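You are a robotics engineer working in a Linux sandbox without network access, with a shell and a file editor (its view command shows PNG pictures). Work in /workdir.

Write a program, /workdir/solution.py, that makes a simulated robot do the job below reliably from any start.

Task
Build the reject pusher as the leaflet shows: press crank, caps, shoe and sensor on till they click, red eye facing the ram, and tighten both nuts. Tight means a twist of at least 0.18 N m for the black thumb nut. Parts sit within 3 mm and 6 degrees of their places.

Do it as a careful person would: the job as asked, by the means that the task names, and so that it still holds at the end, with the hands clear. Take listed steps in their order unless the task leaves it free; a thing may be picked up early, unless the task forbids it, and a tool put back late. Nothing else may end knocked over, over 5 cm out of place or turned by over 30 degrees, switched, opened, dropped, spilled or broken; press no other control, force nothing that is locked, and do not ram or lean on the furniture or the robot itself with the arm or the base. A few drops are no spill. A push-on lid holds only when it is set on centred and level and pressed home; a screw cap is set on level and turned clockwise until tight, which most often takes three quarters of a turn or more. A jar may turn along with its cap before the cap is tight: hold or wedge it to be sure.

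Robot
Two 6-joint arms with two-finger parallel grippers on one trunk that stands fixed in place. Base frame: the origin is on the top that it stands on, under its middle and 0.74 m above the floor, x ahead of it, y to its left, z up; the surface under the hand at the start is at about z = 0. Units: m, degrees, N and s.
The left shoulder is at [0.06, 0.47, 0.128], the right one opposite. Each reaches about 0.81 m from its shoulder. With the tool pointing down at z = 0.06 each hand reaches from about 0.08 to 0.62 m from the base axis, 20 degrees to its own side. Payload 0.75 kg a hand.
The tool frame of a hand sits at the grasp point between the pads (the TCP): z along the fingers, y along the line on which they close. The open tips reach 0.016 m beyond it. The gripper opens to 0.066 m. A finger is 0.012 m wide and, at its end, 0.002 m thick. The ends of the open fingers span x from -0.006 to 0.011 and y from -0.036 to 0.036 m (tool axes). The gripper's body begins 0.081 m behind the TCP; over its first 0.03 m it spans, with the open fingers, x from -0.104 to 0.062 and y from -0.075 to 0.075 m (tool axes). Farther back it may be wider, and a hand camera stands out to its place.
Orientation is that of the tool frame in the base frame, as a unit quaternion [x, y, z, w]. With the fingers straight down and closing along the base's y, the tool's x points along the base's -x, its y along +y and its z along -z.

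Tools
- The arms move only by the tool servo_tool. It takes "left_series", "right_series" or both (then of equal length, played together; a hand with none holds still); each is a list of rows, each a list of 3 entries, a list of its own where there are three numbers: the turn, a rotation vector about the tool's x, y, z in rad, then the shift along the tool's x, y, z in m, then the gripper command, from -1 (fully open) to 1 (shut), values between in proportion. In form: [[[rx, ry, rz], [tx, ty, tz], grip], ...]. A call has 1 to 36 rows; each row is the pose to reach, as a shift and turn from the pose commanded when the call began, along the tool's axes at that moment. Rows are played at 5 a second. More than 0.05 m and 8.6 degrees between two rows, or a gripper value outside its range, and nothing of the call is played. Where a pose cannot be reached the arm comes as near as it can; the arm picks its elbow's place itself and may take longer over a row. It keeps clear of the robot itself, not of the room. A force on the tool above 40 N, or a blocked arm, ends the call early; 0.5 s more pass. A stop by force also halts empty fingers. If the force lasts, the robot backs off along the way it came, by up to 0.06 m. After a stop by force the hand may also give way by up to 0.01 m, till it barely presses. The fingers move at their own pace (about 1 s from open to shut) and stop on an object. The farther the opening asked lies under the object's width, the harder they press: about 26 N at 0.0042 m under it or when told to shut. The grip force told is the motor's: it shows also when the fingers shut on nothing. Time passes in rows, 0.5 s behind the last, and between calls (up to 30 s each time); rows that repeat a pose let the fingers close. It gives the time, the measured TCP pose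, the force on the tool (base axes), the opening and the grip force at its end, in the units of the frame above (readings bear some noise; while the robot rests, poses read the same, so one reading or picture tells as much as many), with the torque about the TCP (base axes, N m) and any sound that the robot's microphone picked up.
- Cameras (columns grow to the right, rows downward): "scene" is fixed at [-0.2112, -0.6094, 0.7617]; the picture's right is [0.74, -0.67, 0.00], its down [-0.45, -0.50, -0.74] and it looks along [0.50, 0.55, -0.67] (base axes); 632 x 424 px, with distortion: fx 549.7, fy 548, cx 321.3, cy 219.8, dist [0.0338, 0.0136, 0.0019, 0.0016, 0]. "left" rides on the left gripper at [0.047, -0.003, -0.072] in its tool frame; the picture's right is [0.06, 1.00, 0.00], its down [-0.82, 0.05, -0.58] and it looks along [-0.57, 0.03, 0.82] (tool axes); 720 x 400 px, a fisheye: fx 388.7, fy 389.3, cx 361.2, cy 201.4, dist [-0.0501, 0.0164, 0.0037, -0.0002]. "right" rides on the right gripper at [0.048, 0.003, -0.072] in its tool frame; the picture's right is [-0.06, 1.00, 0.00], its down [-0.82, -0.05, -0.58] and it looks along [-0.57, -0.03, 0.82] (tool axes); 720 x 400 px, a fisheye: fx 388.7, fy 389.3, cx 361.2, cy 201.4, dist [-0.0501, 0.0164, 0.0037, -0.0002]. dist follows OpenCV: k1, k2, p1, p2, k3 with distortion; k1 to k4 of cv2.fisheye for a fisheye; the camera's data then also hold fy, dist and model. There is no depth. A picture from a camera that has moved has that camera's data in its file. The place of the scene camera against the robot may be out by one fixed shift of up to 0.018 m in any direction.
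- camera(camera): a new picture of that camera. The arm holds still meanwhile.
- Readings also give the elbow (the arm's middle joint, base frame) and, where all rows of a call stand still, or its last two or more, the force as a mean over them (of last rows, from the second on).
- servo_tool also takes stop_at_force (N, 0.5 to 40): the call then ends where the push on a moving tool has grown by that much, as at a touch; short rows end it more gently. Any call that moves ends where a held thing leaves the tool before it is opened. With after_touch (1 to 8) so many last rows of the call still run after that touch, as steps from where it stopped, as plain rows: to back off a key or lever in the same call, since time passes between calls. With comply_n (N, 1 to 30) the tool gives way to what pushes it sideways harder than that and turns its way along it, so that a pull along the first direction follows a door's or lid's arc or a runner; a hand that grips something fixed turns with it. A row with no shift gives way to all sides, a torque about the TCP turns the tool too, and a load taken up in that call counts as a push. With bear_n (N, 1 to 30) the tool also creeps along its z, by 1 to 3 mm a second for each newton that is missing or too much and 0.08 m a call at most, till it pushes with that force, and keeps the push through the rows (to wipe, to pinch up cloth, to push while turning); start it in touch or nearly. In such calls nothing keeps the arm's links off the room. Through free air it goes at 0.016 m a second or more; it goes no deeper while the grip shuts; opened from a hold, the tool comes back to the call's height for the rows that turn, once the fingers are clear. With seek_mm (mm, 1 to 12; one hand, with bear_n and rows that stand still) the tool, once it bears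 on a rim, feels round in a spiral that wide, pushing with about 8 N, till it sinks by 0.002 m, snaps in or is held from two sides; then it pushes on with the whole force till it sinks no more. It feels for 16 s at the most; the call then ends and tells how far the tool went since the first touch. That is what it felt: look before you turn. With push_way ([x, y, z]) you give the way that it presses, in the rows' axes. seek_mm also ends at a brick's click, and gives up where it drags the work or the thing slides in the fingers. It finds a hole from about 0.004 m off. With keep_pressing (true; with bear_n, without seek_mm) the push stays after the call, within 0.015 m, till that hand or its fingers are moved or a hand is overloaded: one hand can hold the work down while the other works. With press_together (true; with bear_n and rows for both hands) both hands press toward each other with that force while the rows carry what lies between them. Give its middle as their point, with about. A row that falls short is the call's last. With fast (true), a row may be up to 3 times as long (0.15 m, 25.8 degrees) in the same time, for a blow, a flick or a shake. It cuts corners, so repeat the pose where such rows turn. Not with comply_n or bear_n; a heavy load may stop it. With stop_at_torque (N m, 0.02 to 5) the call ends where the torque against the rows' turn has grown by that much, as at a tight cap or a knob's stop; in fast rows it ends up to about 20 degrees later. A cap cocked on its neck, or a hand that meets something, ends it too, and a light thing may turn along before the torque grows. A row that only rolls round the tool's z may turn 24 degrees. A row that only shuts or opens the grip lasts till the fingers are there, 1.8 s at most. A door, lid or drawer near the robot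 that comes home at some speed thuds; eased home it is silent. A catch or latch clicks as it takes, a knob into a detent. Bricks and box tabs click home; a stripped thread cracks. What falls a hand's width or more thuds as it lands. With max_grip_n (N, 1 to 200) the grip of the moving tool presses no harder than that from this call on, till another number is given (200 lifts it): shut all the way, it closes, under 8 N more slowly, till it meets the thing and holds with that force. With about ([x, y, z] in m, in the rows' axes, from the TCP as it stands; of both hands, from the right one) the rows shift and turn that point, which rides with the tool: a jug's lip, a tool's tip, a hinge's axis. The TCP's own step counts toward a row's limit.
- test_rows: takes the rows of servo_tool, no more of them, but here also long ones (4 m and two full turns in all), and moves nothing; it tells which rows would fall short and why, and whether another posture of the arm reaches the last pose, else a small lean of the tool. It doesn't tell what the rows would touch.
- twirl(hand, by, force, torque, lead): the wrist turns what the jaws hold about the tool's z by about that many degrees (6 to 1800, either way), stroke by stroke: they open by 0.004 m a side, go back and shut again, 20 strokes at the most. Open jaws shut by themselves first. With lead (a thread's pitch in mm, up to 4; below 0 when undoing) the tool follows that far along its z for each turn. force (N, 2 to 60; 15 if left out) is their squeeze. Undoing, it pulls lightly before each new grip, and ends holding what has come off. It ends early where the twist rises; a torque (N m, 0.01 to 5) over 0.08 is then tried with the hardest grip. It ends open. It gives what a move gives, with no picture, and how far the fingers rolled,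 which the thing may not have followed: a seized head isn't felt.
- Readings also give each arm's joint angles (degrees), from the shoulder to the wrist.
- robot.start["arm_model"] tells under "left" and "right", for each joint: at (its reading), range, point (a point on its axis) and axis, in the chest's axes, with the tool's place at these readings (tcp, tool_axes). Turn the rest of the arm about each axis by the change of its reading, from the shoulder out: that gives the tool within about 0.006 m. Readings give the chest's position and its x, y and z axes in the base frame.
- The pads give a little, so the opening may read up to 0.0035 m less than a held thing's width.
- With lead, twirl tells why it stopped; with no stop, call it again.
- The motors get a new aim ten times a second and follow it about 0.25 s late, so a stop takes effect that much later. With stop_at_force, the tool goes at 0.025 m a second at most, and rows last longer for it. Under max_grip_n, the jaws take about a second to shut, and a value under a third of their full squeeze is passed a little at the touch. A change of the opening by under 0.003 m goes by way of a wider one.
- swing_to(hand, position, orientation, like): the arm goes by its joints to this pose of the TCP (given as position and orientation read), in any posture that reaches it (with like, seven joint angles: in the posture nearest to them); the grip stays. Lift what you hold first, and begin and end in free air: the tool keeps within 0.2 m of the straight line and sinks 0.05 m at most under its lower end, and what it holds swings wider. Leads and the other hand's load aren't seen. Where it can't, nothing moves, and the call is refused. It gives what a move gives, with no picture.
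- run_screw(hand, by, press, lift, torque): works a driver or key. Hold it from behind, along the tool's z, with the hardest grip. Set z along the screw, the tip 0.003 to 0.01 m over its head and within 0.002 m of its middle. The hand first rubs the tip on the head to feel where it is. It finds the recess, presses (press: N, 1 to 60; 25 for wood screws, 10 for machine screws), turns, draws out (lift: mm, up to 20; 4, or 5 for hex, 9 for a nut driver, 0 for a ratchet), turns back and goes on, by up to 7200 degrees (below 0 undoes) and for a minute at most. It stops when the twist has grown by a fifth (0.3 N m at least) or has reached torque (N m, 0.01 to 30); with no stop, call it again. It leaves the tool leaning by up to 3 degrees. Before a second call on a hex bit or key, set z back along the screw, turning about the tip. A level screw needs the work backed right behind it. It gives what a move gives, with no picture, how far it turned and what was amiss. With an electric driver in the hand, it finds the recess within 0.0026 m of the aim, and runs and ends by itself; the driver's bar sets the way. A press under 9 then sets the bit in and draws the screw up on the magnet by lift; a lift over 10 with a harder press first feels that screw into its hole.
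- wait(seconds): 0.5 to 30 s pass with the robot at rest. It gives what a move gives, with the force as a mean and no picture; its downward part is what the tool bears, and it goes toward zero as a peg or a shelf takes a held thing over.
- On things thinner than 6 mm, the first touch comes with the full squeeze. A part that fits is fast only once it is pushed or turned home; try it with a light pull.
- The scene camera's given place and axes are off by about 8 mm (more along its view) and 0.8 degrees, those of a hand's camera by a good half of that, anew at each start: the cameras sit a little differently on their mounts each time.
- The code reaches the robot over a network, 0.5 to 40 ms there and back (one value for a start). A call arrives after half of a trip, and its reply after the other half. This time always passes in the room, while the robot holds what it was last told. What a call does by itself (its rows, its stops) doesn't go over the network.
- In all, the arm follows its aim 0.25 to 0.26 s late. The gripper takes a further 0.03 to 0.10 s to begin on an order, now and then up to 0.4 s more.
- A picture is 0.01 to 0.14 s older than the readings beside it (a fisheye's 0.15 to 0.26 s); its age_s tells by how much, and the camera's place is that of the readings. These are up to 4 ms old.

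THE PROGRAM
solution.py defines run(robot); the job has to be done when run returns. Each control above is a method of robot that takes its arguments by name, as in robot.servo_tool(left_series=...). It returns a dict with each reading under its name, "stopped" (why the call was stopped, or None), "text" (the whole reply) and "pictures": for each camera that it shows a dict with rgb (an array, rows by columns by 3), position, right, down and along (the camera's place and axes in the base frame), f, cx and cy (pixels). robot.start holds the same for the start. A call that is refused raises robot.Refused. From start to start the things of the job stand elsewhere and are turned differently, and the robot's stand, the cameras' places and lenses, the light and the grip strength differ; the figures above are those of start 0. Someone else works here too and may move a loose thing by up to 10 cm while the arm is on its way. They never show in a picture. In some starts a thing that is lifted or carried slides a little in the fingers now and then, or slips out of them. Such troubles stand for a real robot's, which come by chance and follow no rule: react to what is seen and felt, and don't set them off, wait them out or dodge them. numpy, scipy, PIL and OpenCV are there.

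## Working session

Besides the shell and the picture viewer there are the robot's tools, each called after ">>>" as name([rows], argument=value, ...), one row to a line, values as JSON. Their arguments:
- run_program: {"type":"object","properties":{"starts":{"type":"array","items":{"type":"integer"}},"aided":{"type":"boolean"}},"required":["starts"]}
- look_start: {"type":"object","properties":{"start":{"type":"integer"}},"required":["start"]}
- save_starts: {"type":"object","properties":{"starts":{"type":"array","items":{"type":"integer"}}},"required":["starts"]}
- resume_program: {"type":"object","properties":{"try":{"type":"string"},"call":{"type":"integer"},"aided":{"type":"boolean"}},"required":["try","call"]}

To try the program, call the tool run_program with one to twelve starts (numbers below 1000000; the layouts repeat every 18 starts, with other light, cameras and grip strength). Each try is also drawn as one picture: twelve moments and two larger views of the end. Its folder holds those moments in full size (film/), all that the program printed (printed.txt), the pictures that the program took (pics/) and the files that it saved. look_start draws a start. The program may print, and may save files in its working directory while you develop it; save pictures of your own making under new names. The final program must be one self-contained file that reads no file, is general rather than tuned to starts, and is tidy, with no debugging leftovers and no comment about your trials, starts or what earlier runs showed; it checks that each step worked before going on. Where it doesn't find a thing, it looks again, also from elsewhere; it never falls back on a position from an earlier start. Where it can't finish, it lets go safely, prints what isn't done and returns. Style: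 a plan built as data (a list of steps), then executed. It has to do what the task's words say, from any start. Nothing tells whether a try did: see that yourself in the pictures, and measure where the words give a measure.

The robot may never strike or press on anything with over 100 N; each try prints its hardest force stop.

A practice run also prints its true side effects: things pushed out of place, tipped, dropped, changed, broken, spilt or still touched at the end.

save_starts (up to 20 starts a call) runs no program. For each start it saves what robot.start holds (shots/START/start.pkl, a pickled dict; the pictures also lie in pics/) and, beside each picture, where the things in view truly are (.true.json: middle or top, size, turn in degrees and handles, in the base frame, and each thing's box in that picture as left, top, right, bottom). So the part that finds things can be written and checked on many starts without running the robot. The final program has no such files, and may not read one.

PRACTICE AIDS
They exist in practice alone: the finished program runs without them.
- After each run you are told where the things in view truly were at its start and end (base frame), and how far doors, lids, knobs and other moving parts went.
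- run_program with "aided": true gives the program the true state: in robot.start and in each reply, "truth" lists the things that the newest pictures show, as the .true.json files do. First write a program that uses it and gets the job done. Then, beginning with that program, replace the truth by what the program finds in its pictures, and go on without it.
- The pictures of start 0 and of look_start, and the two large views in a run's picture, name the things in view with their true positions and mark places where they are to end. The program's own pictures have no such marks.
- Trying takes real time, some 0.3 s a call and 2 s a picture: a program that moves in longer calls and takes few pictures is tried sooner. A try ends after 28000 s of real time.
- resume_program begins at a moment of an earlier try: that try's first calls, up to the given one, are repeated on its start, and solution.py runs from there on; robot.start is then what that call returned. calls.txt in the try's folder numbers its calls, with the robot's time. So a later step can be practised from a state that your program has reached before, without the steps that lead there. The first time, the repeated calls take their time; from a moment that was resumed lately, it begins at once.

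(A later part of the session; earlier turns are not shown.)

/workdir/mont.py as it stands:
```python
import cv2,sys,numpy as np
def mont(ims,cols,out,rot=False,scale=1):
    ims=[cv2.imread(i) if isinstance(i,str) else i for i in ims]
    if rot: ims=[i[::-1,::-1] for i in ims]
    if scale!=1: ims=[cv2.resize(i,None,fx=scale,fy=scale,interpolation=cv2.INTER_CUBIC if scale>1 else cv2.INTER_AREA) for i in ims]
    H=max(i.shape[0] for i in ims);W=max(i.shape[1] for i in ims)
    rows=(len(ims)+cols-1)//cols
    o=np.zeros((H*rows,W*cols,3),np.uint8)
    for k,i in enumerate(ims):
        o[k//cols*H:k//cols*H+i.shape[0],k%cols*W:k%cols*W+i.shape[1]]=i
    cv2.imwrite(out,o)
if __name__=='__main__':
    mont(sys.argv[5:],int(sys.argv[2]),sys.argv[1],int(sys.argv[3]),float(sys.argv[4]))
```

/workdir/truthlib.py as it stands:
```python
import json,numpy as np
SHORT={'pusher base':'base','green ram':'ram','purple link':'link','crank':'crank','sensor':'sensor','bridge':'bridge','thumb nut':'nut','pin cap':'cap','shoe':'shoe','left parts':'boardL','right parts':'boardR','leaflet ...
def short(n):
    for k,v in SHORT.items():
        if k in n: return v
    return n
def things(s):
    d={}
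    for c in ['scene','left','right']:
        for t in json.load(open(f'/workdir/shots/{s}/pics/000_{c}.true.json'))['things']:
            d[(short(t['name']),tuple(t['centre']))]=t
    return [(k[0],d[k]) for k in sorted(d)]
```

```bash
cd /workdir && cat src/40_view.py src/30_models.py
```

```text
# ---------------------------------------------------------------- pictures

HUES = {'pink': 350, 'green': 88, 'blue': 217, 'purple': 266, 'wood': 38}


def likeness(rgb, paint):
    """How much the colours look like a paint; a step of 1 is a plain border."""
    red, green, blue = rgb[..., 0], rgb[..., 1], rgb[..., 2]
    top = np.maximum(np.maximum(red, green), blue) + 12
    if paint in HUES:
        a, b = (red - (green + blue) / 2) / top, (green - blue) * 0.866 / top
        c, s = float(np.cos(HUES[paint] * DEG)), float(np.sin(HUES[paint] * DEG))
        return np.clip((a * c + b * s - 1.3 * np.abs(b * c - a * s)) * 3, 0, 2)
    if paint == 'yellow':
        return np.clip((np.minimum(red, green) - blue - 0.7 * np.abs(0.9 * red - green)) / top * 4 - 0.8,
                       -0.8, 2)
    if paint == 'grey':
        return 3 * (np.minimum(np.minimum(red, green), blue) + 12) / top
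    light = np.log(red + green + blue + 30) * 3
    return light if paint == 'white' else -light


class View:
    """A picture with its lens, the camera's pose, and the pixels that the fingers block."""

    def __init__(self, picture, place, gains=1.0):
        self.rgb = cv2.GaussianBlur(picture['rgb'], (0, 0), 0.8)
        self.gains = np.float32(gains)
        self.size = np.array(self.rgb.shape[1::-1])
        self.focal = np.array([picture['f'], picture['fy']])
        self.centre = np.array([picture['cx'], picture['cy']])
        self.lens = picture['dist']
        self.place = place
        self.blocked = np.zeros(self.rgb.shape[:2], bool)

    def bend(self, angle):
        k, square = self.lens, angle * angle
        return angle * (1 + square * (k[0] + square * (k[1] + square * (k[2] + square * k[3]))))

    def pixels(self, points):
        """Where points of the camera's frame show."""
        off = np.hypot(points[..., 0], points[..., 1]) + 1e-12
        scale = self.bend(np.minimum(np.arctan2(off, points[..., 2]), 1.6)) / off
        return points[..., :2] * scale[..., None] * self.focal + self.centre

    def rays(self, pixels):
        """The directions of pixels in the camera's frame."""
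        flat = (np.asarray(pixels, float) - self.centre) / self.focal
        bent = norm(flat, axis=-1, keepdims=True) + 1e-12
        angles = np.linspace(0, 1.6, 400)
        angle = np.interp(bent, self.bend(angles), angles)
        return np.concatenate([flat / bent * np.sin(angle), np.cos(angle)], -1)

    def project(self, points):
        return self.pixels(carry(inverse(self.place), points))

    def block(self, solids):
        """Leaves out the pixels that these solids cover."""
        coarse = np.dstack(np.meshgrid(*[np.arange(1.5, size, 4) for size in self.size]))
        ends = carry(self.place, self.rays(coarse.reshape(-1, 2)))
        covered = np.zeros(len(ends), bool)
        for shape, at in solids:
            covered |= shape.hides(carry(inverse(at), self.place[:3, 3]), carry(inverse(at), ends))
        covered = cv2.resize(covered.reshape(coarse.shape[:2]).astype(np.float32), self.size)
        self.blocked |= cv2.dilate(covered, np.ones((7, 7))) > 0.4

    def shows(self, pixels, margin=3):
        inside = np.all((pixels >= margin) & (pixels < self.size - 1 - margin), -1)
        at = np.clip(np.rint(pixels).astype(int), 0, self.size - 1)
        return inside & ~self.blocked[at[..., 1], at[..., 0]]

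    def colours(self, pixels):
        return sample(self.rgb, pixels) * self.gains


@lru_cache(maxsize=8)
def slopes(view, paint):
    """The way in which the likeness to a paint rises at each pixel; plain borders all count alike."""
    like = cv2.GaussianBlur(likeness(view.rgb * view.gains, paint), (0, 0), 1.0)
    slope = np.dstack(np.gradient(like)[::-1])
    slope *= ~view.blocked[..., None] / (norm(slope, axis=2, keepdims=True) + 0.12)
    return np.pad(cv2.GaussianBlur(slope, (0, 0), 1.2)[1:-1, 1:-1], ((1, 1), (1, 1), (0, 0)))


def sample(image, pixels):
    if not len(pixels):
        return np.zeros(pixels.shape[:2] + image.shape[2:], np.float32)
    return cv2.remap(image, pixels.astype(np.float32), None, cv2.INTER_LINEAR,
                     borderMode=cv2.BORDER_REPLICATE)


# ---------------------------------------------------------------- fitting models to pictures

class Trace:
    """The edge points of a shape at a pose that one view should show."""

    def __init__(self, shape, at, view, others=()):
        self.view, self.lens_from_world = view, inverse(view.place)
        seen_as = self.lens_from_world @ at
        eye = inverse(seen_as)[:3, 3]
        toward = unit(eye - shape.points)
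        first, second = np.sum(toward * shape.first, 1), np.sum(toward * shape.second, 1)
        outline = (first > 0) != (second > 0)
        crease = ~shape.rounded & (np.minimum(first, second) > 0.12)
        end_on = np.abs(np.sum(toward * shape.ways, 1)) > 0.97
        chosen = np.flatnonzero((outline | crease) & ~end_on & (shape.paints != 'mirror'))
        chosen = chosen[~shape.hides(eye, shape.points[chosen])]
        self.whole = len(chosen)
        chosen = chosen[view.shows(view.pixels(carry(seen_as, shape.points[chosen])))]
        for other, other_at in others:
            into = inverse(other_at) @ at
            chosen = chosen[~other.hides(carry(into, eye), carry(into, shape.points[chosen]))]
        self.paints, self.outline, self.rims = shape.paints[chosen], outline[chosen], shape.rims[chosen]
        self.glancing = (~shape.rounded & (np.maximum(first, second) < 0.33))[chosen]  # such faces lose their colour
        corner = shape.first[chosen] + shape.second[chosen]
        grazed = unit(np.cross(toward[chosen], shape.ways[chosen]))
        grazed = np.where(self.outline[:, None], grazed * np.sign(np.sum(grazed * corner, 1))[:, None], unit(corner))
        self.points = shape.points[chosen] + shape.bevels[chosen, None] * (grazed - corner)
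        self.pixels = view.pixels(carry(seen_as, self.points))

        def image_of(ways):
            return view.pixels(carry(seen_as, self.points + 0.1 * MM * ways[chosen])) - self.pixels

        self.along = unit(image_of(shape.ways))
        self.out = self.along[:, ::-1] * [1, -1]
        inward = self.outline & (np.sum(self.out * image_of(shape.first + shape.second), 1) < 0)
        self.out[inward] *= -1

    def search(self, reach):
        """Finds up to four borders across each point: their offsets and their strengths."""
        steps = np.arange(-reach - 3, reach + 4)
        line = self.pixels[:, None] + steps[:, None] * self.out[:, None]
        colours = sum(self.view.colours(line + side * self.along[:, None]) for side in (-1.5, 0, 1.5)) / 3
        slope = norm(colours[:, 2:] - colours[:, :-2], axis=2)
        before, here, after = slope[:, 1:-3], slope[:, 2:-2], slope[:, 3:-1]
        strength = here ** 2 / (here ** 2 + (7 + 0.04 * colours[:, 3:-3].mean(2)) ** 2)
        for paint in set(self.paints) - {'steel'}:
            rows = self.paints == paint
            like = likeness(colours[rows], paint)
            inner, outer = (like[:, :-6] + like[:, 1:-5]) / 2, (like[:, 6:] + like[:, 5:-1]) / 2
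            if paint in HUES or paint == 'yellow':
                border = np.maximum(ramp(inner - outer, 0.05, 0.4) * ramp(inner, 0.1, 0.4),
                                    0.5 * self.glancing[rows, None])
                fold = ramp(np.minimum(inner, outer), 0.15, 0.5)
            else:
                border = np.maximum(ramp(inner - outer, 0, 0.3), 0.25)
                fold = ramp(np.abs(inner - outer), 4, 1.5)
            darker = ramp((colours[rows, 1:-5] - colours[rows, 5:-1]).sum(2), 0, 20)
            strength[rows] *= np.where(self.rims[rows, None], darker,
                                       np.where(self.outline[rows, None], border, 0.7 * fold))
        strength *= (here >= before) & (here > after)
        exact = steps[3:-3] + np.clip((before - after) / np.minimum(2 * (before + after - 2 * here), -1e-6), -.5, .5)
        best = np.argsort(-strength, 1)[:, :4]
        self.offsets = np.take_along_axis(exact, best, 1)
        self.strengths = np.take_along_axis(strength, best, 1)
        return self

    def compare(self, at, swell, width):
        """For another pose, with the outline swollen by so many pixels: each point's miss, weight and Jacobian."""
        seen_as = self.lens_from_world @ at
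        probes = carry(seen_as, self.points[:, None] + np.vstack([np.zeros(3), np.eye(3) * 1e-5]))
        across = np.sum((self.view.pixels(probes) - self.pixels[:, None]) * self.out[:, None], 2)
        pull = (across[:, 1:] - across[:, :1]) / 1e-5
        misses = self.offsets - across[:, :1] - swell * self.outline[:, None]
        weights = self.strengths / (1 + (misses / width) ** 2) ** 2
        rows, best = np.arange(len(pull)), weights.argmax(1)
        return misses[rows, best], weights[rows, best], np.c_[np.cross(self.points, pull), pull]


@dataclass
class Fit:
    at: np.ndarray
    score: float = 0.0      # how well the edges in view were met, 0 to 1
    share: float = 0.0      # the share of the edges that was in view
    count: int = 0
    firmness: np.ndarray = field(default_factory=lambda: np.zeros((6, 6)))

    def __lt__(self, other):
        return self.score < other.score


def leeway(angle, length, at=pose()):
    """The firmness of a belief in a pose that may be out by these degrees and mm.

    Each is one value, or three along the outer frame's axes.
    """
    axes = block_diag(at[:3, :3], at[:3, :3])
    return axes.T / np.r_[np.ones(3) * angle * DEG, np.ones(3) * length * MM] ** 2 @ axes


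def fit(shape, start, views, firmness, reach=8, others=(), belief=None):
    """The pose near start at which the shape's edges meet those of the views best.

    All views but the last may be shifted a little, as the arm's readings are not exact,
    and an outline that blur has swollen all round is not taken for a nearer one.
    """
    at, belief = start, start if belief is None else belief
    nudges, swell = np.zeros((len(views), 3)), 0.0
    holds = np.repeat([1 / (0.4 * MM) ** 2] * (len(views) - 1) + [1 / (0.001 * MM) ** 2], 3)
    for span in [reach] + [r for r in (12, 6) if r < reach * 0.8] + [3]:
        traces = [Trace(shape, at @ shift(nudge), view, others).search(span) for view, nudge in zip(views, nudges)]
        count = sum(len(trace.points) for trace in traces)
        if count < 8:
            return Fit(start)
        for width in np.geomspace(span * 0.7, max(1.2, span * 0.2), 4):
            miss, weight, rate = zip(*[t.compare(at @ shift(n), swell, width) for t, n in zip(traces, nudges)])
            miss, weight = np.concatenate(miss), np.concatenate(weight)
            rate = np.c_[np.vstack(rate), block_diag(*[rows[:, 3:] for rows in rate]),
                         np.concatenate([trace.outline for trace in traces])]
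            pulled = rate.T * weight / max(1, width * 0.6) ** 2
            step = np.linalg.solve(
                pulled @ rate + block_diag(firmness, np.diag(holds), 2),
                pulled @ miss + np.r_[firmness @ untwist(inverse(at) @ belief), -holds * nudges.ravel(), -2 * swell])
            at, nudges, swell = at @ twist(step[:6]), nudges + step[6:-1].reshape(-1, 3), swell + step[-1]
    worth = np.concatenate([np.where(trace.outline | trace.rims, 1, 0.4) for trace in traces])
    return Fit(at, float(np.minimum(weight, worth).sum() / worth.sum()),
               count / sum(trace.whole for trace in traces), count, (pulled @ rate)[:6, :6])


def slide(shape, guess, view, span, others=()):
    """Slides the outline of a guessed pose over the picture. Gives how well it sits at best, and where."""
    trace = Trace(shape, guess, view, others)
    usable = np.flatnonzero(trace.outline & (trace.paints != 'steel'))
    usable = usable[::len(usable) // 120 + 1]
    if len(usable) < 6:
        return 0.0, guess
    steps = np.arange(-span, span + 1, 2 if span < 20 else 3)
    moves = np.dstack(np.meshgrid(steps, steps)).reshape(-1, 2)
    total = np.zeros(len(moves))
    for paint in set(trace.paints[usable]):
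        rows = usable[trace.paints[usable] == paint]
        met = sample(slopes(view, paint), trace.pixels[rows] + moves[:, None])
        total += np.sum(np.maximum(-np.einsum('mpk,pk->mp', met, trace.out[rows]), 0) ** 2, 1)
    middle, eye = trace.pixels[usable].mean(0), view.place[:3, 3]
    rays = view.rays([middle, middle + moves[total.argmax()]]) @ view.place[:3, :3].T
    distance = np.median(norm(carry(guess, trace.points) - eye, axis=1))
    return (total.max() / (len(usable) + 20),
            shift((rays[1] - rays[0]) * distance / 2) @ turned(guess, swing(*rays) / 2, eye))


def hunt(shape, guesses, view, span, firmness, others=(), belief=None):
    """The best fit that begins within span pixels of one of the guessed poses."""
    found = sorted((slide(shape, guess, view, span, others) for guess in guesses), key=lambda item: -item[0])
    return max(fit(shape, at, [view], firmness, 8, others, belief) for _, at in found[:3])


def refit(shape, at, view, firmness, span, others=(), if_moved=None, guesses=()):
    """Mends a trusted pose, unless the picture shows plainly that the thing has moved."""
    near = fit(shape, at, [view], firmness, 8, others)
    moved = hunt(shape, [at, *guesses], view, span, firmness if if_moved is None else if_moved, others, at)
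    return moved if moved.score > near.score + 0.05 + 4 / (moved.count + 1) else near


def marked(shape, at, views):
    """How surely the shape's marks show where this pose puts them, 0 to 1; a half if none is in view."""
    total, weight = 0.15, 0.3
    for view, mark in product(views, shape.marks):
        face = shift(mark.centre) @ turn(swing(Z, mark.normal))
        facing = unit(view.place[:3, 3] - carry(at, face[:3, 3] * MM)) @ at[:3, :3] @ mark.normal
        circles = carry(face, [ring(circle(0, 0, radius, 12), 0) for radius in mark.radii]) + [[0 * Z], [mark.beside]]
        pixels = view.project(carry(at, circles * MM))
        if facing > 0.3 and view.shows(pixels).all():
            inner, outer = np.log(np.median(view.colours(pixels), 1) + 10)
            unlike = ramp(norm(inner - outer), 0.2, 0.5)
            total, weight = total + facing * (1 - unlike if mark.alike else unlike), weight + facing
    return total / weight


# ---------------------------------------------------------------- drawings (mm)

def dee(x, radius, flat):
    return np.maximum(circle(x, 0, radius, 16), [-np.inf, -flat])


def pin(x, y, low, high):
    """A bright pin, whose lower half mirrors what it stands on."""
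    outline = circle(x, y, 3.8, 24)
    return (Prism(outline, low, low + 7, 'mirror', foot=False, crown=False),
            Prism(outline, low + 7, high, 'grey', foot=False, bevel=0.7))


def cheek(x0, x1, y0, y1, high):
    """A white block beside the ram, with a lead-in on its inner side."""
    outline = oblong(x0, x1, y0, y1)
    return (Prism(outline, 14, high - 2.5, 'white', crown=False),
            Prism(outline, high - 2.5, high, 'white', top=oblong(x0, x1, y0 + np.sign(y0) * 1.8, y1), foot=False))


BASE = Shape(
    Prism(oblong(-140, 140, -60, 60), 3.5, 14, 'plate', bevel=1),
    Prism(oblong(-27.6, 100.25, -12.35, 12.35), 14, 27.9, 'white'),
    Prism(oblong(-105.95, -60.15, -16, 16), 14, 35.2, 'steel', bevel=1.5),
    Prism(dee(-75, 3.85, 2.7), 35.2, 47.2, 'steel', foot=False),
    Prism(oblong(-33.2, -6.55, 30.9, 51.4), 14, 26.25, 'black', holes=(oblong(-30.2, -9.55, 33.9, 48.4),)),
    *[prism for side in (-1, 1) for prism in (
        *cheek(-7.85, 8.25, 12.7 * side, 20.1 * side, 39.1),
        *cheek(47.3, 77.45, 12.7 * side, 45.15 * side, 48.6),
        Prism(circle(62.45, 31.05 * side, 2.9, 16), 48.6, 66.7, 'steel', foot=False))],
    spacing=2.5)
ANY_TILT = [X * np.sin(tilt) + Z * np.cos(tilt) for tilt in np.linspace(0, np.pi, 7)]
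SENSOR = Shape(Prism(oblong(-10, 10, -7, 7), 0, 31.9, 'blue', bevel=1),
               spacing=1, rests=(Z, X, -X, Y, -Y, -Z),
               marks=(Mark((5, 0, 32.6), Z, (0.7, 3.6)), Mark((0, -7.5, 22), -Y, (2, 7))))
CRANK = Shape(Prism(circle(0, 0, 30, 128), 0, 12, 'pink', holes=(dee(0, 4.1, 2.6),)),
              *pin(0, 18, 12, 28),
              spacing=1.5, rests=(Z, -Y, unit(0.3 * Y - Z)), marks=(Mark((0, 18, 23), Z, (2, 9)),))
RAM = Shape(Prism(oblong(-67, 67, -12.05, 12.05), 0, 19.8, 'green', bevel=1.1),
            *pin(-55, 0, 20, 36),
            Prism(oblong(49.1, 59.1, -5, 5), 19.8, 35.9, 'green', bevel=1, foot=False),
            spacing=1.2, rests=(Z, Y, -Y),
            marks=(Mark((-55, 0, 35), Z, (2, 8), (25, 0, -15)), Mark((54, 0, 35), Z, (2, 8), (-25, 0, -15), True)))
BRIDGE = Shape(Prism(oblong(-15.05, 15.05, -45, 45), 0, 10, 'white', bevel=0.5,
                     holes=(circle(0, -31, 3.5), circle(0, 31, 3.5))),
               spacing=1.2, rests=(Z, X), marks=(Mark((0, -31, 10), Z, (1.5, 7)), Mark((0, 31, 10), Z, (1.5, 7))))
NUT = Shape(Prism(circle(0, 0, 13, 12), 5.1, 15.2, 'black', holes=(circle(0, 0, 3.1, 12),)),
            Prism(circle(0, 0, 7.3, 12), 0, 5.1, 'steel', holes=(circle(0, 0, 3.1, 12),), crown=False),
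            spacing=1, rests=ANY_TILT, marks=(Mark((0, 0, 0), -Z, (5.2, 10)),))
LINK = Shape(Prism(oblong(-50, 50, -9, 9), 0, 8, 'purple', bevel=0.5,
                   holes=(circle(-40, 0, 4.5), circle(40, 0, 4.5))),
             spacing=1.2, rests=(Z, Y))
CAP = Shape(Prism(circle(0, 0, 9, 48), 0, 12.2, 'yellow', holes=(circle(0, 0, 4.1, 24),), crown=False),
            Prism(circle(0, 0, 9, 48), 11.9, 12.9, 'yellow', bevel=0.9, foot=False),
            spacing=1, rests=ANY_TILT, marks=(Mark((0, 0, 0), -Z, (2, 6.5)),))
SHOE_OUTLINE = np.array([(-19, -26), (19, -26), (19, -21), (4.15, 0), (19, 21), (19, 26), (-19, 26)])
SHOE = Shape(Prism(SHOE_OUTLINE, 0, 20, 'pink', holes=(oblong(-12.25, -1.75, -5.25, 5.25),),
                   pieces=(SHOE_OUTLINE[:4], SHOE_OUTLINE[3:], oblong(-19, 4.15, -26, 26))),
             spacing=1.2, rests=(Z, X, -X, Y))
BOARD = Shape(Prism(oblong(-105, 105, -85, 85), 0, 8, 'wood', foot=False), spacing=5)
MOTOR = Shape(Prism(oblong(-138, -105, -12.5, 12.5), 14, 38, 'steel'), spacing=4)
MAST = Shape(Prism(circle(0, 0, 52, 16), 0, 45, 'steel'), Prism(circle(0, 0, 42, 16), 45, 110, 'black'),
             Prism(circle(0, 0, 25, 16), 110, 400, 'blue'), spacing=15)
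ARM_FOOT = Shape(Prism(circle(0, 0, 78, 16), 0, 160, 'black'), spacing=10)


def leaflet(width):
    sides = -width / 2, width / 2
    return Shape(Prism(oblong(-3, 193, *sides), 0, 270, 'white', top=oblong(122, 145, *sides)), spacing=10)


@cache
def fingers(gap):
    """The tapering ends of both fingers in the tool frame, at an opening in mm."""
    return Shape(*[Prism(oblong(-18.2, 17.7, side * (gap / 2 + 4.65), side * (gap / 2 + 23)), -30.8, 15.8, 'black',
                         top=oblong(-1.3, 8.7, side * gap / 2, side * (gap / 2 + 1.6)), foot=False)
                   for side in (-1, 1)], spacing=1.5)


@cache
def knuckles(gap):
    return Shape(*[Prism(oblong(-wide, wide, side * (gap / 2 + 4.65), side * (gap / 2 + 24)), low, high, 'black',
                         top=oblong(-slim, slim, side * (gap / 2 + 4.65), side * (gap / 2 + 24)))
                   for side in (-1, 1) for wide, slim, low, high in ((27, 20, -40, -30.8), (27, 27, -81, -40))],
                 spacing=6)


PALM = Shape(Prism(oblong(-27, 27, -75, 75), -111, -81, 'black'),
             Prism(oblong(27, 62, -12, 12), -90, -72, 'black', top=oblong(27, 52, -12, 12)),
             Prism(oblong(-108, -27, -28, 28), -140, -83, 'black', top=oblong(-100, -27, -28, 28)),
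             Prism(circle(0, 0, 62, 8), -250, -125, 'black'), spacing=12)
```

```bash
cd /workdir && cat mk.sh; cat stock.py; cat rec.py; ls; ls runs/047_start138; ls runs/047_start138/pics | head -8; grep -c camera runs/047_start138/calls.txt; head -5 runs/047_start138/calls.txt
```

```text
#!/bin/bash
# mk.sh [state.pkl] : dev build
cd /workdir; cat src/*.py devlib.py > solution.py
[ -n "$1" ] && python -c "print('RESUME=%r'%open('$1','rb').read().hex())" >> solution.py
[ -n "$EXTRA" ] && echo "$EXTRA" >> solution.py
python -m py_compile solution.py && date
# offline take_stock on the recorded survey of a run
from rec import *
import dev
from truthlib import short,things
def bench_of(name,n=32):
    R=Run(name); s=int(name.split('start')[1]); b=Bench(Fake(pickle.load(open('shots/0/start.pkl','rb'))))
    st=pickle.load(open(sorted(glob.glob(R.dir+'/state_*.pkl'),key=lambda f:int(f.split('_')[-1][:-4]))[1],'rb'))
    for a,d in zip(b.arms,st['arms']): a.__dict__.update(d)
    b.base=st['base']; b.leaflet=[(leaflet(w),at) for w,at in st['leaflet']]
    return R,b,[R.view(i) for i in range(n)],s
NAME={v:k for k,v in vars(dev).items() if isinstance(v,Shape)}
if __name__=='__main__':
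  _id=dev.identify; C=[]
  def ident(shape,foot,*a):
      f=_id(shape,foot,*a); C.append((NAME[shape],f.score,carry(f.at,shape.middle),between(f.at[:3,2],Z)/DEG)); return f
  dev.identify=ident
  for d in sorted(sum([glob.glob('runs/'+p) for p in sys.argv[1].split(',')],[])):
    R,b,V,s=bench_of(d[5:]); C.clear(); t0=time.time(); b.take_stock(V); T=things(s%18)+things(s%18+18); line=f'{d[5:]} {time.time()-t0:.0f}s'
    def near(n,m): return min(((norm((t['centre']-m)[:2]),t) for k,t in T if k.startswith(n.lower())),key=lambda x:x[0])
    for it in b.loose:
        n=NAME[it.shape]; m=carry(it.at,it.shape.middle); e,t=near(n,m); sc=[c for c in C if np.allclose(c[2],m)][0]
        line+=f' | {n[:3]} {sc[1]:.2f}'+(f' ERR{e*1000:.0f}' if e>.012 else '')+(f' t{sc[3]:.0f}/{t["tilt"]}' if abs(sc[3]-t['tilt'])>8 else '')
    print(line,'| false:',[(c[0][:3],round(float(c[1]),2)) for c in C if near(c[0],c[2])[0]>.02 and c[1]>.35])
    if len(sys.argv)>2: [print(c[0],f'{c[1]:.2f}',c[2]*1000,f'{c[3]:.0f}') for c in C if c[0]==sys.argv[2]]
from dev import *
import os
class Run(list):
    def __init__(s,name):
        s.dir=glob.glob(f'/workdir/runs/{name}')[0]; list.__init__(s,pickle.load(open(s.dir+'/log.pkl','rb')))
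        s.files=sorted([f for f in glob.glob(s.dir+'/pics/*.png') if not os.path.basename(f).startswith('000')],key=lambda f:int(os.path.basename(f).split('_')[0]))
    def view(s,i):
        r=s[i]; f=s.files[len(s.files)-len(s)+i]
        v=View({**r['pic'],'rgb':cv2.imread(f)[:,:,::-1]},r['place'],r['gains']); v.block(hand(r['tool'],r['gap'])[:2]); return v
def solids(L): return [(globals()[n],at) for n,at in L]
def tile(v,items,centre,half,out=300,text='',gain=1.1,others=()):
    c=np.clip(v.project(centre),half,v.size-half) if centre is not None else v.size/2
    im=draw(v,items,out/2/half,(c[0]-half,c[1]-half,c[0]+half,c[1]+half),gain,others)[::-1,::-1].copy()
    cv2.putText(im,text,(2,12),0,.45,(0,0,255),1); return im
def show(R,idx,half=100,cols=4,out=300,fits=True):
    ims=[]
    for i in idx:
        r=R[i]; F=[(globals()[f[0]],f[1]) for f in r['fits']]; small=min(F,key=lambda f:f[0].radius) if F else None
        ims.append(tile(R.view(i),F if fits else [],carry(small[1],small[0].middle) if F else None,half,out,f"{i} {r['tag']} "+' '.join(f'{f[2]:.2f}' for f in r['fits'])))
    return ims
if __name__=='__main__':
    R=Run(sys.argv[1])
    if len(sys.argv)==2: print([(i,r['tag']) for i,r in enumerate(R)])
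    else:
        a=[eval(a) for a in sys.argv[3:]]; mont(show(R,eval(sys.argv[2]),*a),a[1] if len(a)>1 else 4,'/workdir/v/a.png')
__pycache__
base_poses.pkl
cmpfit.py
cmpid.py
comp.py
dbg.py
dev.py
dev0.py
devlib.py
dims.py
drift.py
ed.py
endchk.py
ends41.txt
ends43.txt
exp1.py
exp2.py
exp3.py
exp4.py
exp5.py
exp6.py
exp7.py
exp8.py
final_041.py
final_047.py
held.py
idt.py
kin0.py
knock.py
lg.sh
lib0.py
m_base.py
m_fing.py
m_kin.py
m_parts.py
m_parts2.py
mk.sh
mks.sh
mm.py
mo.py
mont.py
moved.py
mover.py
mv.py
nearfoot.txt
nuts.py
pics
rank.py
rec.py
rel.py
runs
sab.py
seat.py
shots
show_truth.py
sim.py
sim2.py
slid2.py
slidet.py
solution.py
src
src_v020
src_v025
src_v028
src_v031
src_v039
st.py
start0
stock.py
sum.sh
surv.py
t.py
t2.py
tidy.py
tr.py
truthlib.py
v
why.py
calls.txt
film
film.png
pics
printed.txt
solution.py
000_left.json
000_left.png
000_right.json
000_right.png
000_scene.json
000_scene.png
001_left.json
001_left.png
244
1 0.0 s camera
2 1.6 s swing_to
3 1.6 s camera
4 3.8 s swing_to
5 7.1 s servo_tool
```

```bash
cd /workdir && cat devlib.py; cat dev.py; cat runs/047_start138/pics/010_left.json; ls runs/047_start138/pics | sed -n '9,100p' | grep png | tr '\n' ' '
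```

```text
# ---- dev helpers
import pickle, time, sys, traceback
cv2.setNumThreads(1); import resource
LOG=open('log.txt','w'); REC=[]; DEV={'calls':0,'t':0,'truth':{}}
np.set_printoptions(precision=1,suppress=True,linewidth=220)
def say(*a,**k): LOG.write(f"[{DEV['calls']}|{DEV['t']:.0f}s|p{len(REC)-1}] "+' '.join(map(str,a))+'\n'); LOG.flush()
def print(*a): say('PRINT',*a)
def extra(r): return [l[:150] for l in r['text'].split('\n') if l and not l.startswith(('left_','right_','chest','time_s','hardest press','stops so far','head pan')) and 'joints allow' not in l]
def six(T): return untwist(T)*np.r_[[1/DEG]*3,[1000]*3]
MOT=[]
def save(): pickle.dump(REC,open('log.pkl','wb')); pickle.dump(MOT,open('mot.pkl','wb'))
def sname(sh): return next((k for k,v in globals().items() if v is sh),'BASE' if sh.paint=='plate' else '?')
def hook(owner,name,after=None,before=None):
    f=getattr(owner,name) if owner else globals()[name]
    def g(*a,**k):
        def safe(h,*a,**k):
            try: h and h(*a,**k)
            except Exception: say('HOOK',traceback.format_exc()[-200:])
        safe(before,*a,**k)
        r=f(*a,**k)
        safe(after,r,*a,**k)
        return r
    g.__name__=name
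    setattr(owner,name,g) if owner else globals().__setitem__(name,g)
class Spy:
    def __init__(s,r): s.r=r; s.start=r.start; s.Refused=r.Refused
    def __getattr__(s,n):
        def f(**k):
            DEV['calls']+=1; r=getattr(s.r,n)(**k); DEV['t']=r.get('time_s') or DEV['t']
            if n=='camera': DEV['pic']=(DEV['calls'],k['camera'],{a:b for a,b in r['pictures'][k['camera']].items() if a!='rgb'},r.get('truth'))
            elif n!='test_rows' and extra(r): say('  ~',*set(extra(r)))
            return r
        return f
def _look(v,a):
    c,side,pic,truth=DEV['pic']; v.idx=len(REC)
    tag=[f.name for f in traceback.extract_stack() if f.name in('look_round','survey','inspect','pick_up','set_down','put_on','confirm','centre_ram','screw_down')]
    REC.append(dict(call=c,side=side,pic=pic,truth=truth,gains=a.gains,place=v.place,tool=a.tool,gap=a.gap,joints=a.joints,tag=tag[-1] if tag else '',fits=[]))
hook(Arm,'look',_look)
def _pre(a,path,free=True): DEV['aim']=(np.array(path[-1])-a.offsets,free,len(path))
hook(Arm,'follow',None,_pre)
def _play0(a,commands,**k): DEV['before']=(a.joints,a.command,DEV['t'])
def _play(r,a,commands,**k):
    MOT.append(dict(call=DEV['calls'],side=a.side,q0=DEV['before'][0],c0=DEV['before'][1],dt=DEV['t']-DEV['before'][2],cmds=np.array(commands),q=a.joints,aim=DEV.pop('aim',None),slack=a.slack.copy(),sag=a.sag.copy(),F=a.reading('wrist_force'),T=a.reading('torque'),load=a.load and sname(a.load[0]),who=[f.name for f in traceback.extract_stack() if f.name!='g'][-5:-1]))
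hook(Arm,'play',_play,_play0)
def solids(o): return [(sname(s),at) for s,at in o]
def _meas(f,b,a,part):
    for r in REC[-2:]: r['fits'].append((sname(part.shape),r['fits'][0][1]@f.at,f.score,None,[]))
    say('  SEAT',part.name,f'score {f.score:.2f} n{f.count}',six(inverse(part.seat)@f.at),'clicked',a.clicked)
hook(Bench,'measure',_meas)
def _refit(f,shape,at,view,firm,span,others=(),**k):
    REC[view.idx]['fits'].append((sname(shape),f.at,f.score,at,solids(others))); say('    refit',sname(shape),f'{f.score:.2f} n{f.count}',six(inverse(at)@f.at))
hook(None,'refit',_refit)
def _ident(f,shape,foot,views,span,others=(),yaw=0,rests=None):
    if sys._getframe(3).f_code.co_name=='search': return
    for v in views: REC[v.idx]['fits'].append((sname(shape),f.at,f.score,None,solids(others)))
    if views: REC[views[-1].idx]['ident']=(sname(shape),foot,[v.idx for v in views],solids(others),yaw)
    say('  identify',sname(shape),f'{f.score:.2f} marks {marked(shape,f.at,views):.2f} tilt {between(f.at[:3,2],Z)/DEG:.0f} yaw {heading(f.at[:3,0])/DEG:.0f}',carry(f.at,shape.middle)*1000,f'foot {carry(f.at,shape.points)[:,2].min()*1000:.1f}',len(views))
hook(None,'identify',_ident)
def _cal(r,b,shots):
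    for a,j,v in shots: REC[v.idx]['place']=v.place; REC[v.idx]['tool']=v.place@inverse(a.mount)
    say('cal',*[a.offsets/DEG for a in b.arms],six(b.base)[2:5])
hook(Bench,'calibrate',_cal)
hook(Bench,'take_stock',lambda r,b,v: say('stock',*[f'{sname(i.shape)}{(carry(i.at,i.shape.middle)*1000).round().astype(int)}' for i in b.loose],len(b.boards),'boards; base',six(b.base)[2:5]))
hook(None,'pick_up',lambda r,b,i,m: say('  held',six(m.arm.load[1]@m.grip.at),'gap',m.arm.gap,m.arm.reading('gripper_force')),
     lambda b,i,m: say(' pick',m.arm.side,f'w{m.grip.width*1000:.0f} open{m.opening*1000:.0f} lean{between(m.grip.at[:3,2],-Z)/DEG:.0f} cost{m.grip.cost:.1f}','q',m.arm.solve(i.at@m.grip.at)/DEG,'->','seat' if m.seat is not None else m.target[:3,3]*1000,m.arm.solve(m.target@m.grip.at)/DEG))
hook(Arm,'lower',lambda r,a,g: say('  lowered; left',(a.tool[:3,3]-g[:3,3])*1000,'F',a.reading('wrist_force')),lambda a,g: say('  lower from',(a.tool[:3,3]-g[:3,3])*1000))
hook(Arm,'push',lambda r,a,F: F and say('  push',F,f'z {a.tool[2,3]*1000:.1f}',a.reading('wrist_force')))
hook(Arm,'roll',lambda r,a,by,**k: a.grip>.9 and say('    roll',f'{by/DEG:.0f} to {a.joints[5]/DEG:.0f}',a.tool[:3,3]*1000,a.reading('wrist_force'),a.reading('torque')[2],a.gap))
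hook(Arm,'settle',lambda r,a,g,w,*k: r or say('    UNSETTLED',six(inverse(g)@a.tool)))
def _state(robot,bench,action,name):
    say('STEP',name,f'cpu {time.process_time():.0f} rss {resource.getrusage(0).ru_maxrss>>10}',time.strftime('%H:%M:%S')); save()
    st=dict(arms=[{k:v for k,v in a.__dict__.items() if k not in('robot','reply','load')} for a in bench.arms],base=bench.base,mounted=bench.mounted,boards=[i.at for i in bench.boards],
            leaflet=[(s.most[1]*2000,at) for s,at in bench.leaflet],loose=[(sname(i.shape),i.at) for i in bench.loose],name=name,replies=[{k:v for k,v in a.reply.items() if k not in('pictures','truth')} for a in bench.arms])
    pickle.dump(st,open(f"state_{DEV['calls']}.pkl",'wb'))
hook(None,'attempt',None,_state)
hook(None,'free_hands',None,lambda b:(say('free_hands'),save()))
RESUME=None
def _init(r,b,robot):
    if RESUME:
        st=pickle.loads(bytes.fromhex(RESUME))
        for a,d,rep in zip(b.arms,st['arms'],st['replies']): a.__dict__.update(d); a.reply=rep
        b.stale=False; b.base,b.mounted,b.boards=st['base'],tuple(st['mounted']),[Loose(BOARD,at) for at in st['boards']]
        b.leaflet=[(leaflet(w),at) for w,at in st['leaflet']]; b.loose=[Loose(globals()[n],at) for n,at in st['loose']]
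        del PLAN[:[s[1] for s in PLAN].index(st['name'])]
hook(Bench,'__init__',_init)
_run=run
def run(robot):
    try: _run(Spy(robot))
    except Exception: say('CRASH',traceback.format_exc()[-900:])
    say('END',f'cpu {time.process_time():.0f}'); save()
hook(Arm,'shies',lambda r,a,t,g,*m: r and DEV.__setitem__('shy',DEV.get('shy',0)+1))
hook(None,'ways_to_take',lambda r,*a: DEV.get('shy') and say('  shied',DEV.pop('shy'),'left',len(r)))
import glob,pickle,time,json,sys
for f in sorted(glob.glob('/workdir/src/[0-9]*.py')): exec(compile(open(f).read(),f,'exec'))
from mont import mont
np.set_printoptions(precision=2,suppress=True,linewidth=200)
def draw(view,items,scale=2,crop=None,gain=1,others=()):
    im=cv2.resize(np.clip(view.rgb*gain,0,255).astype(np.uint8)[:,:,::-1],None,fx=scale,fy=scale,interpolation=cv2.INTER_CUBIC)
    for k,(shape,at) in enumerate(items):
        t=Trace(shape,at,view,list(others)+[i for j,i in enumerate(items) if j!=k])
        for p,o in zip(t.pixels,t.outline):
            q=tuple(int(round(v)) for v in (p+.5)*scale-.5)
            cv2.circle(im,q,1 if scale>=2 else 0,(0,255,255) if o else (255,255,0),-1)
    if crop is not None:
        x0,y0,x1,y1=[int(c*scale) for c in crop]; im=im[max(0,y0):y1,max(0,x0):x1]
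    return im
def six(T): return untwist(T)*np.r_[[1/DEG]*3,[1000]*3]
def refine(build,par,free,views,poses,rounds=4,reach=6,sig=1.5):
    par=dict(par); p0=dict(par)
    for it in range(rounds):
        sh=build(**par); alt=[build(**{**par,k:par[k]+1e-4}) for k in free]
        idx={tuple(p):i for i,p in enumerate(sh.points)}
        D=np.stack([(a.points-sh.points)/1e-4 for a in alt],2)
        H=np.eye(len(free))/sig**2; g=np.array([p0[k]-par[k] for k in free])/sig**2; sc=[]
        for i,v in enumerate(views):
            f=fit(sh,poses[i],[v],leeway(10,30),5); poses[i]=f.at; sc.append(f.score)
            if f.score<0.2: continue
            t=Trace(sh,f.at,v).search(reach); m,w,J=t.compare(f.at,max(1.2,reach*0.7**(it+1)))
            Jp=np.einsum('nk,nkp->np',J[:,3:],D[t.chosen])
            A=J.T*w@J+leeway(10,30);B=J.T*w@Jp;K=np.linalg.solve(A,B)
            H+=Jp.T*w@Jp-B.T@K; g+=Jp.T*w@m-K.T@(J.T*w@m)
        d=np.linalg.solve(H,g)
        for k,x in zip(free,d): par[k]+=x
    print('scores',np.array(sc)); sd=np.sqrt(np.diag(np.linalg.inv(H)))
    print(', '.join(f'{k}={par[k]:.2f}({s:.2f})' for k,s in zip(free,sd)))
    return par
class Fake:
    def __init__(s,start): s.start=start
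003_right.png 007_left.png 009_left.png 012_left.png 014_left.png 017_left.png 019_left.png 022_left.png 024_left.png 027_left.png 029_left.png 031_left.png 034_left.png 038_right.png 040_right.png 043_right.png 045_right.png 048_right.png 050_right.png 053_right.png 055_right.png 058_right.png 060_right.png 062_right.png 065_right.png 068_right.png 070_right.png 073_right.png 075_right.png 079_left.png 082_left.png 084_left.png 087_left.png 090_left.png 092_left.png 095_left.png 097_left.png 100_left.png 105_left.png 107_left.png 109_left.png 121_left.png 123_left.png 130_left.png 133_left.png 138_left.png cat: runs/047_start138/pics/010_left.json: No such file or directory
```

View /workdir/runs/047_start138/film.png

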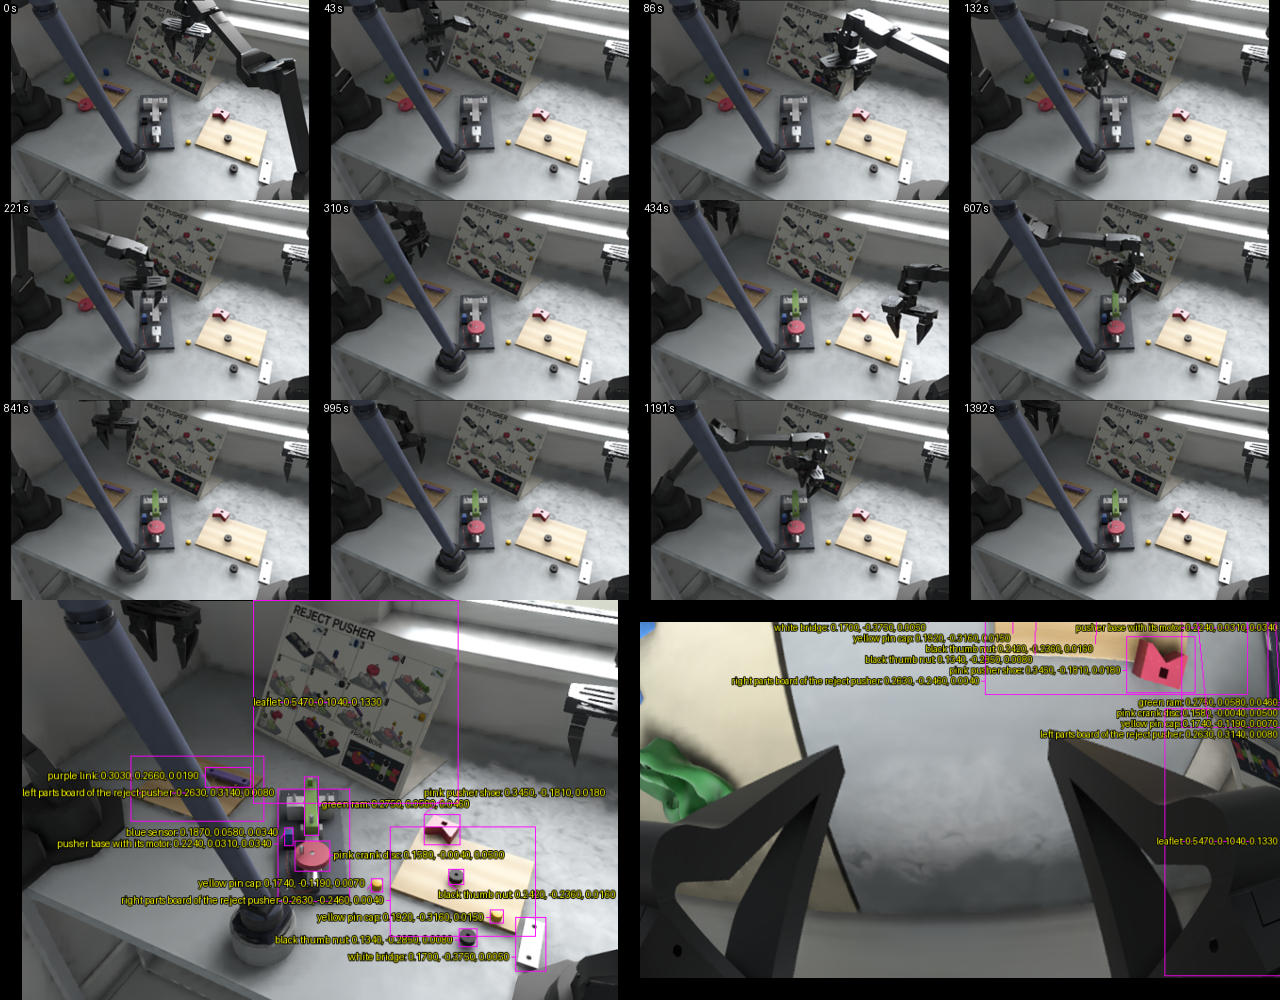

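```bash
cd /workdir && EXTRA='
def only_look(bench, part, tried):
    for item in [i for i in bench.loose if i.shape is part.shape]:
        try: bench.inspect(item)
        except Setback as e: say("insp", e)
    say("boards", *[six(b.at) for b in bench.boards], *[b.at[:3,3]*1000 for b in bench.boards])
    item = Loose(BRIDGE, shift([0.17,-0.375,0])@turn(Z*-50*DEG))
    try: bench.inspect(item)
    except Setback as e: say("insp", e)
    say("boards", *[six(b.at) for b in bench.boards], *[b.at[:3,3]*1000 for b in bench.boards])
PLAN[1:]=[(only_look,"bridge")]
' ./mk.sh
```

```text
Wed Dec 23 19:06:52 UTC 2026
```

>>> run_program(starts=[138,174,156])

```text
start 138: the program ran to its end; ended at 228 s after 100 calls; force stops 0; side effects: none; picture: runs/048_start138/film.png
truly, at the start (base frame, m): pusher base with its motor middle [0.224, 0.031, 0.034], turned 28.0 degrees; green ram middle [0.326, 0.489, 0.018], turned 5.0 degrees; purple link middle [0.303, 0.266, 0.019], turned -90.0 degrees; white bridge middle [0.17, -0.375, 0.005], turned -88.0 degrees; pink crank disc middle [0.172, 0.311, 0.021], turned 83.0 degrees; yellow pin cap middle [0.174, -0.119, 0.007], turned 68.0 degrees; yellow pin cap middle [0.192, -0.316, 0.015], turned -55.0 degrees; black thumb nut middle [0.242, -0.236, 0.016], turned -63.0 degrees; black thumb nut middle [0.134, -0.285, 0.008], turned 79.0 degrees; pink pusher shoe middle [0.345, -0.181, 0.018], turned 172.0 degrees; blue sensor middle [0.393, 0.367, 0.016], turned 88.0 degrees; left parts board of the reject pusher middle [0.263, 0.314, 0.008], turned -90.0 degrees; right parts board of the reject pusher middle [0.263, -0.246, 0.004], turned -90.0 degrees; leaflet middle [0.547, 0.104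, 0.133], turned -105.0 degrees
truly, at the end (base frame, m): pusher base with its motor middle [0.224, 0.031, 0.034], turned 28.0 degrees; green ram middle [0.326, 0.489, 0.018], turned 5.0 degrees; purple link middle [0.303, 0.266, 0.019], turned -90.0 degrees; white bridge middle [0.17, -0.375, 0.005], turned -88.0 degrees; pink crank disc middle [0.172, 0.311, 0.021], turned 83.0 degrees; yellow pin cap middle [0.174, -0.119, 0.007], turned 68.0 degrees; yellow pin cap middle [0.192, -0.316, 0.015], turned -55.0 degrees; black thumb nut middle [0.242, -0.236, 0.016], turned -63.0 degrees; black thumb nut middle [0.134, -0.285, 0.008], turned 79.0 degrees; pink pusher shoe middle [0.345, -0.181, 0.018], turned 172.0 degrees; blue sensor middle [0.393, 0.367, 0.016], turned 88.0 degrees; left parts board of the reject pusher middle [0.263, 0.314, 0.008], turned -90.0 degrees; right parts board of the reject pusher middle [0.263, -0.246, 0.004], turned -90.0 degrees; leaflet middle [0.547, 0.104, 0.133], turned -105.0 degrees

start 174: the program ran to its end; ended at 216 s after 99 calls; force stops 0; side effects: none; picture: runs/048_start174/film.png
truly, at the start (base frame, m): pusher base with its motor middle [0.224, 0.031, 0.034], turned 28.0 degrees; green ram middle [0.326, 0.489, 0.018], turned 5.0 degrees; purple link middle [0.303, 0.266, 0.019], turned -90.0 degrees; white bridge middle [0.17, -0.375, 0.005], turned -88.0 degrees; pink crank disc middle [0.172, 0.311, 0.021], turned 83.0 degrees; yellow pin cap middle [0.174, -0.119, 0.007], turned 68.0 degrees; yellow pin cap middle [0.192, -0.316, 0.015], turned -55.0 degrees; black thumb nut middle [0.242, -0.236, 0.016], turned -63.0 degrees; black thumb nut middle [0.134, -0.285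, 0.008], turned 79.0 degrees; pink pusher shoe middle [0.345, -0.181, 0.018], turned 172.0 degrees; blue sensor middle [0.393, 0.367, 0.016], turned 88.0 degrees; left parts board of the reject pusher middle [0.263, 0.314, 0.008], turned -90.0 degrees; right parts board of the reject pusher middle [0.263, -0.246, 0.004], turned -90.0 degrees; leaflet middle [0.547, 0.104, 0.133], turned -105.0 degrees
truly, at the end (base frame, m): pusher base with its motor middle [0.224, 0.031, 0.034], turned 28.0 degrees; green ram middle [0.326, 0.489, 0.018], turned 5.0 degrees; purple link middle [0.303, 0.266, 0.019], turned -90.0 degrees; white bridge middle [0.17, -0.375, 0.005], turned -88.0 degrees; pink crank disc middle [0.172, 0.311, 0.021], turned 83.0 degrees; yellow pin cap middle [0.174, -0.119, 0.007], turned 68.0 degrees; yellow pin cap middle [0.26, -0.317, 0.015], turned -51.0 degrees; black thumb nut middle [0.242, -0.236, 0.016], turned -63.0 degrees; black thumb nut middle [0.134, -0.285, 0.008], turned 79.0 degrees; pink pusher shoe middle [0.345, -0.181, 0.018], turned 172.0 degrees; blue sensor middle [0.393, 0.367, 0.016], turned 88.0 degrees; left parts board of the reject pusher middle [0.263, 0.314, 0.008], turned -90.0 degrees; right parts board of the reject pusher middle [0.263, -0.246, 0.004], turned -90.0 degrees; leaflet middle [0.547, 0.104, 0.133], turned -105.0 degrees

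start 156: the program ran to its end; ended at 214 s after 97 calls; force stops 0; side effects: none; picture: runs/048_start156/film.png
truly, at the start (base frame, m): pusher base with its motor middle [0.224, 0.031, 0.034], turned 28.0 degrees; green ram middle [0.326, 0.489, 0.018], turned 5.0 degrees; purple link middle [0.303, 0.266, 0.019], turned -90.0 degrees; white bridge middle [0.17, -0.375, 0.005], turned -88.0 degrees; pink crank disc middle [0.172, 0.311, 0.021], turned 83.0 degrees; yellow pin cap middle [0.174, -0.119, 0.007], turned 68.0 degrees; yellow pin cap middle [0.192, -0.316, 0.015], turned -55.0 degrees; black thumb nut middle [0.242, -0.236, 0.016], turned -63.0 degrees; black thumb nut middle [0.134, -0.285, 0.008], turned 79.0 degrees; pink pusher shoe middle [0.345, -0.181, 0.018], turned 172.0 degrees; blue sensor middle [0.393, 0.367, 0.016], turned 88.0 degrees; left parts board of the reject pusher middle [0.263, 0.314, 0.008], turned -90.0 degrees; right parts board of the reject pusher middle [0.263, -0.246, 0.004], turned -90.0 degrees; leaflet middle [0.547, 0.104, 0.133], turned -105.0 degrees
truly, at the end (base frame, m): pusher base with its motor middle [0.224, 0.031, 0.034], turned 28.0 degrees; green ram middle [0.326, 0.489, 0.018], turned 5.0 degrees; purple link middle [0.303, 0.266, 0.019], turned -90.0 degrees; white bridge middle [0.17, -0.375, 0.005], turned -88.0 degrees; pink crank disc middle [0.172, 0.311, 0.021], turned 83.0 degrees; yellow pin cap middle [0.174, -0.119, 0.007], turned 68.0 degrees; yellow pin cap middle [0.192, -0.316, 0.015], turned -55.0 degrees; black thumb nut middle [0.242, -0.236, 0.016], turned -63.0 degrees; black thumb nut middle [0.134, -0.285, 0.008], turned 79.0 degrees; pink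 pusher shoe middle [0.345, -0.181, 0.018], turned 172.0 degrees; blue sensor middle [0.393, 0.367, 0.016], turned 88.0 degrees; left parts board of the reject pusher middle [0.263, 0.314, 0.008], turned -90.0 degrees; right parts board of the reject pusher middle [0.263, -0.246, 0.004], turned -90.0 degrees; leaflet middle [0.547, 0.104, 0.133], turned -105.0 degrees
```

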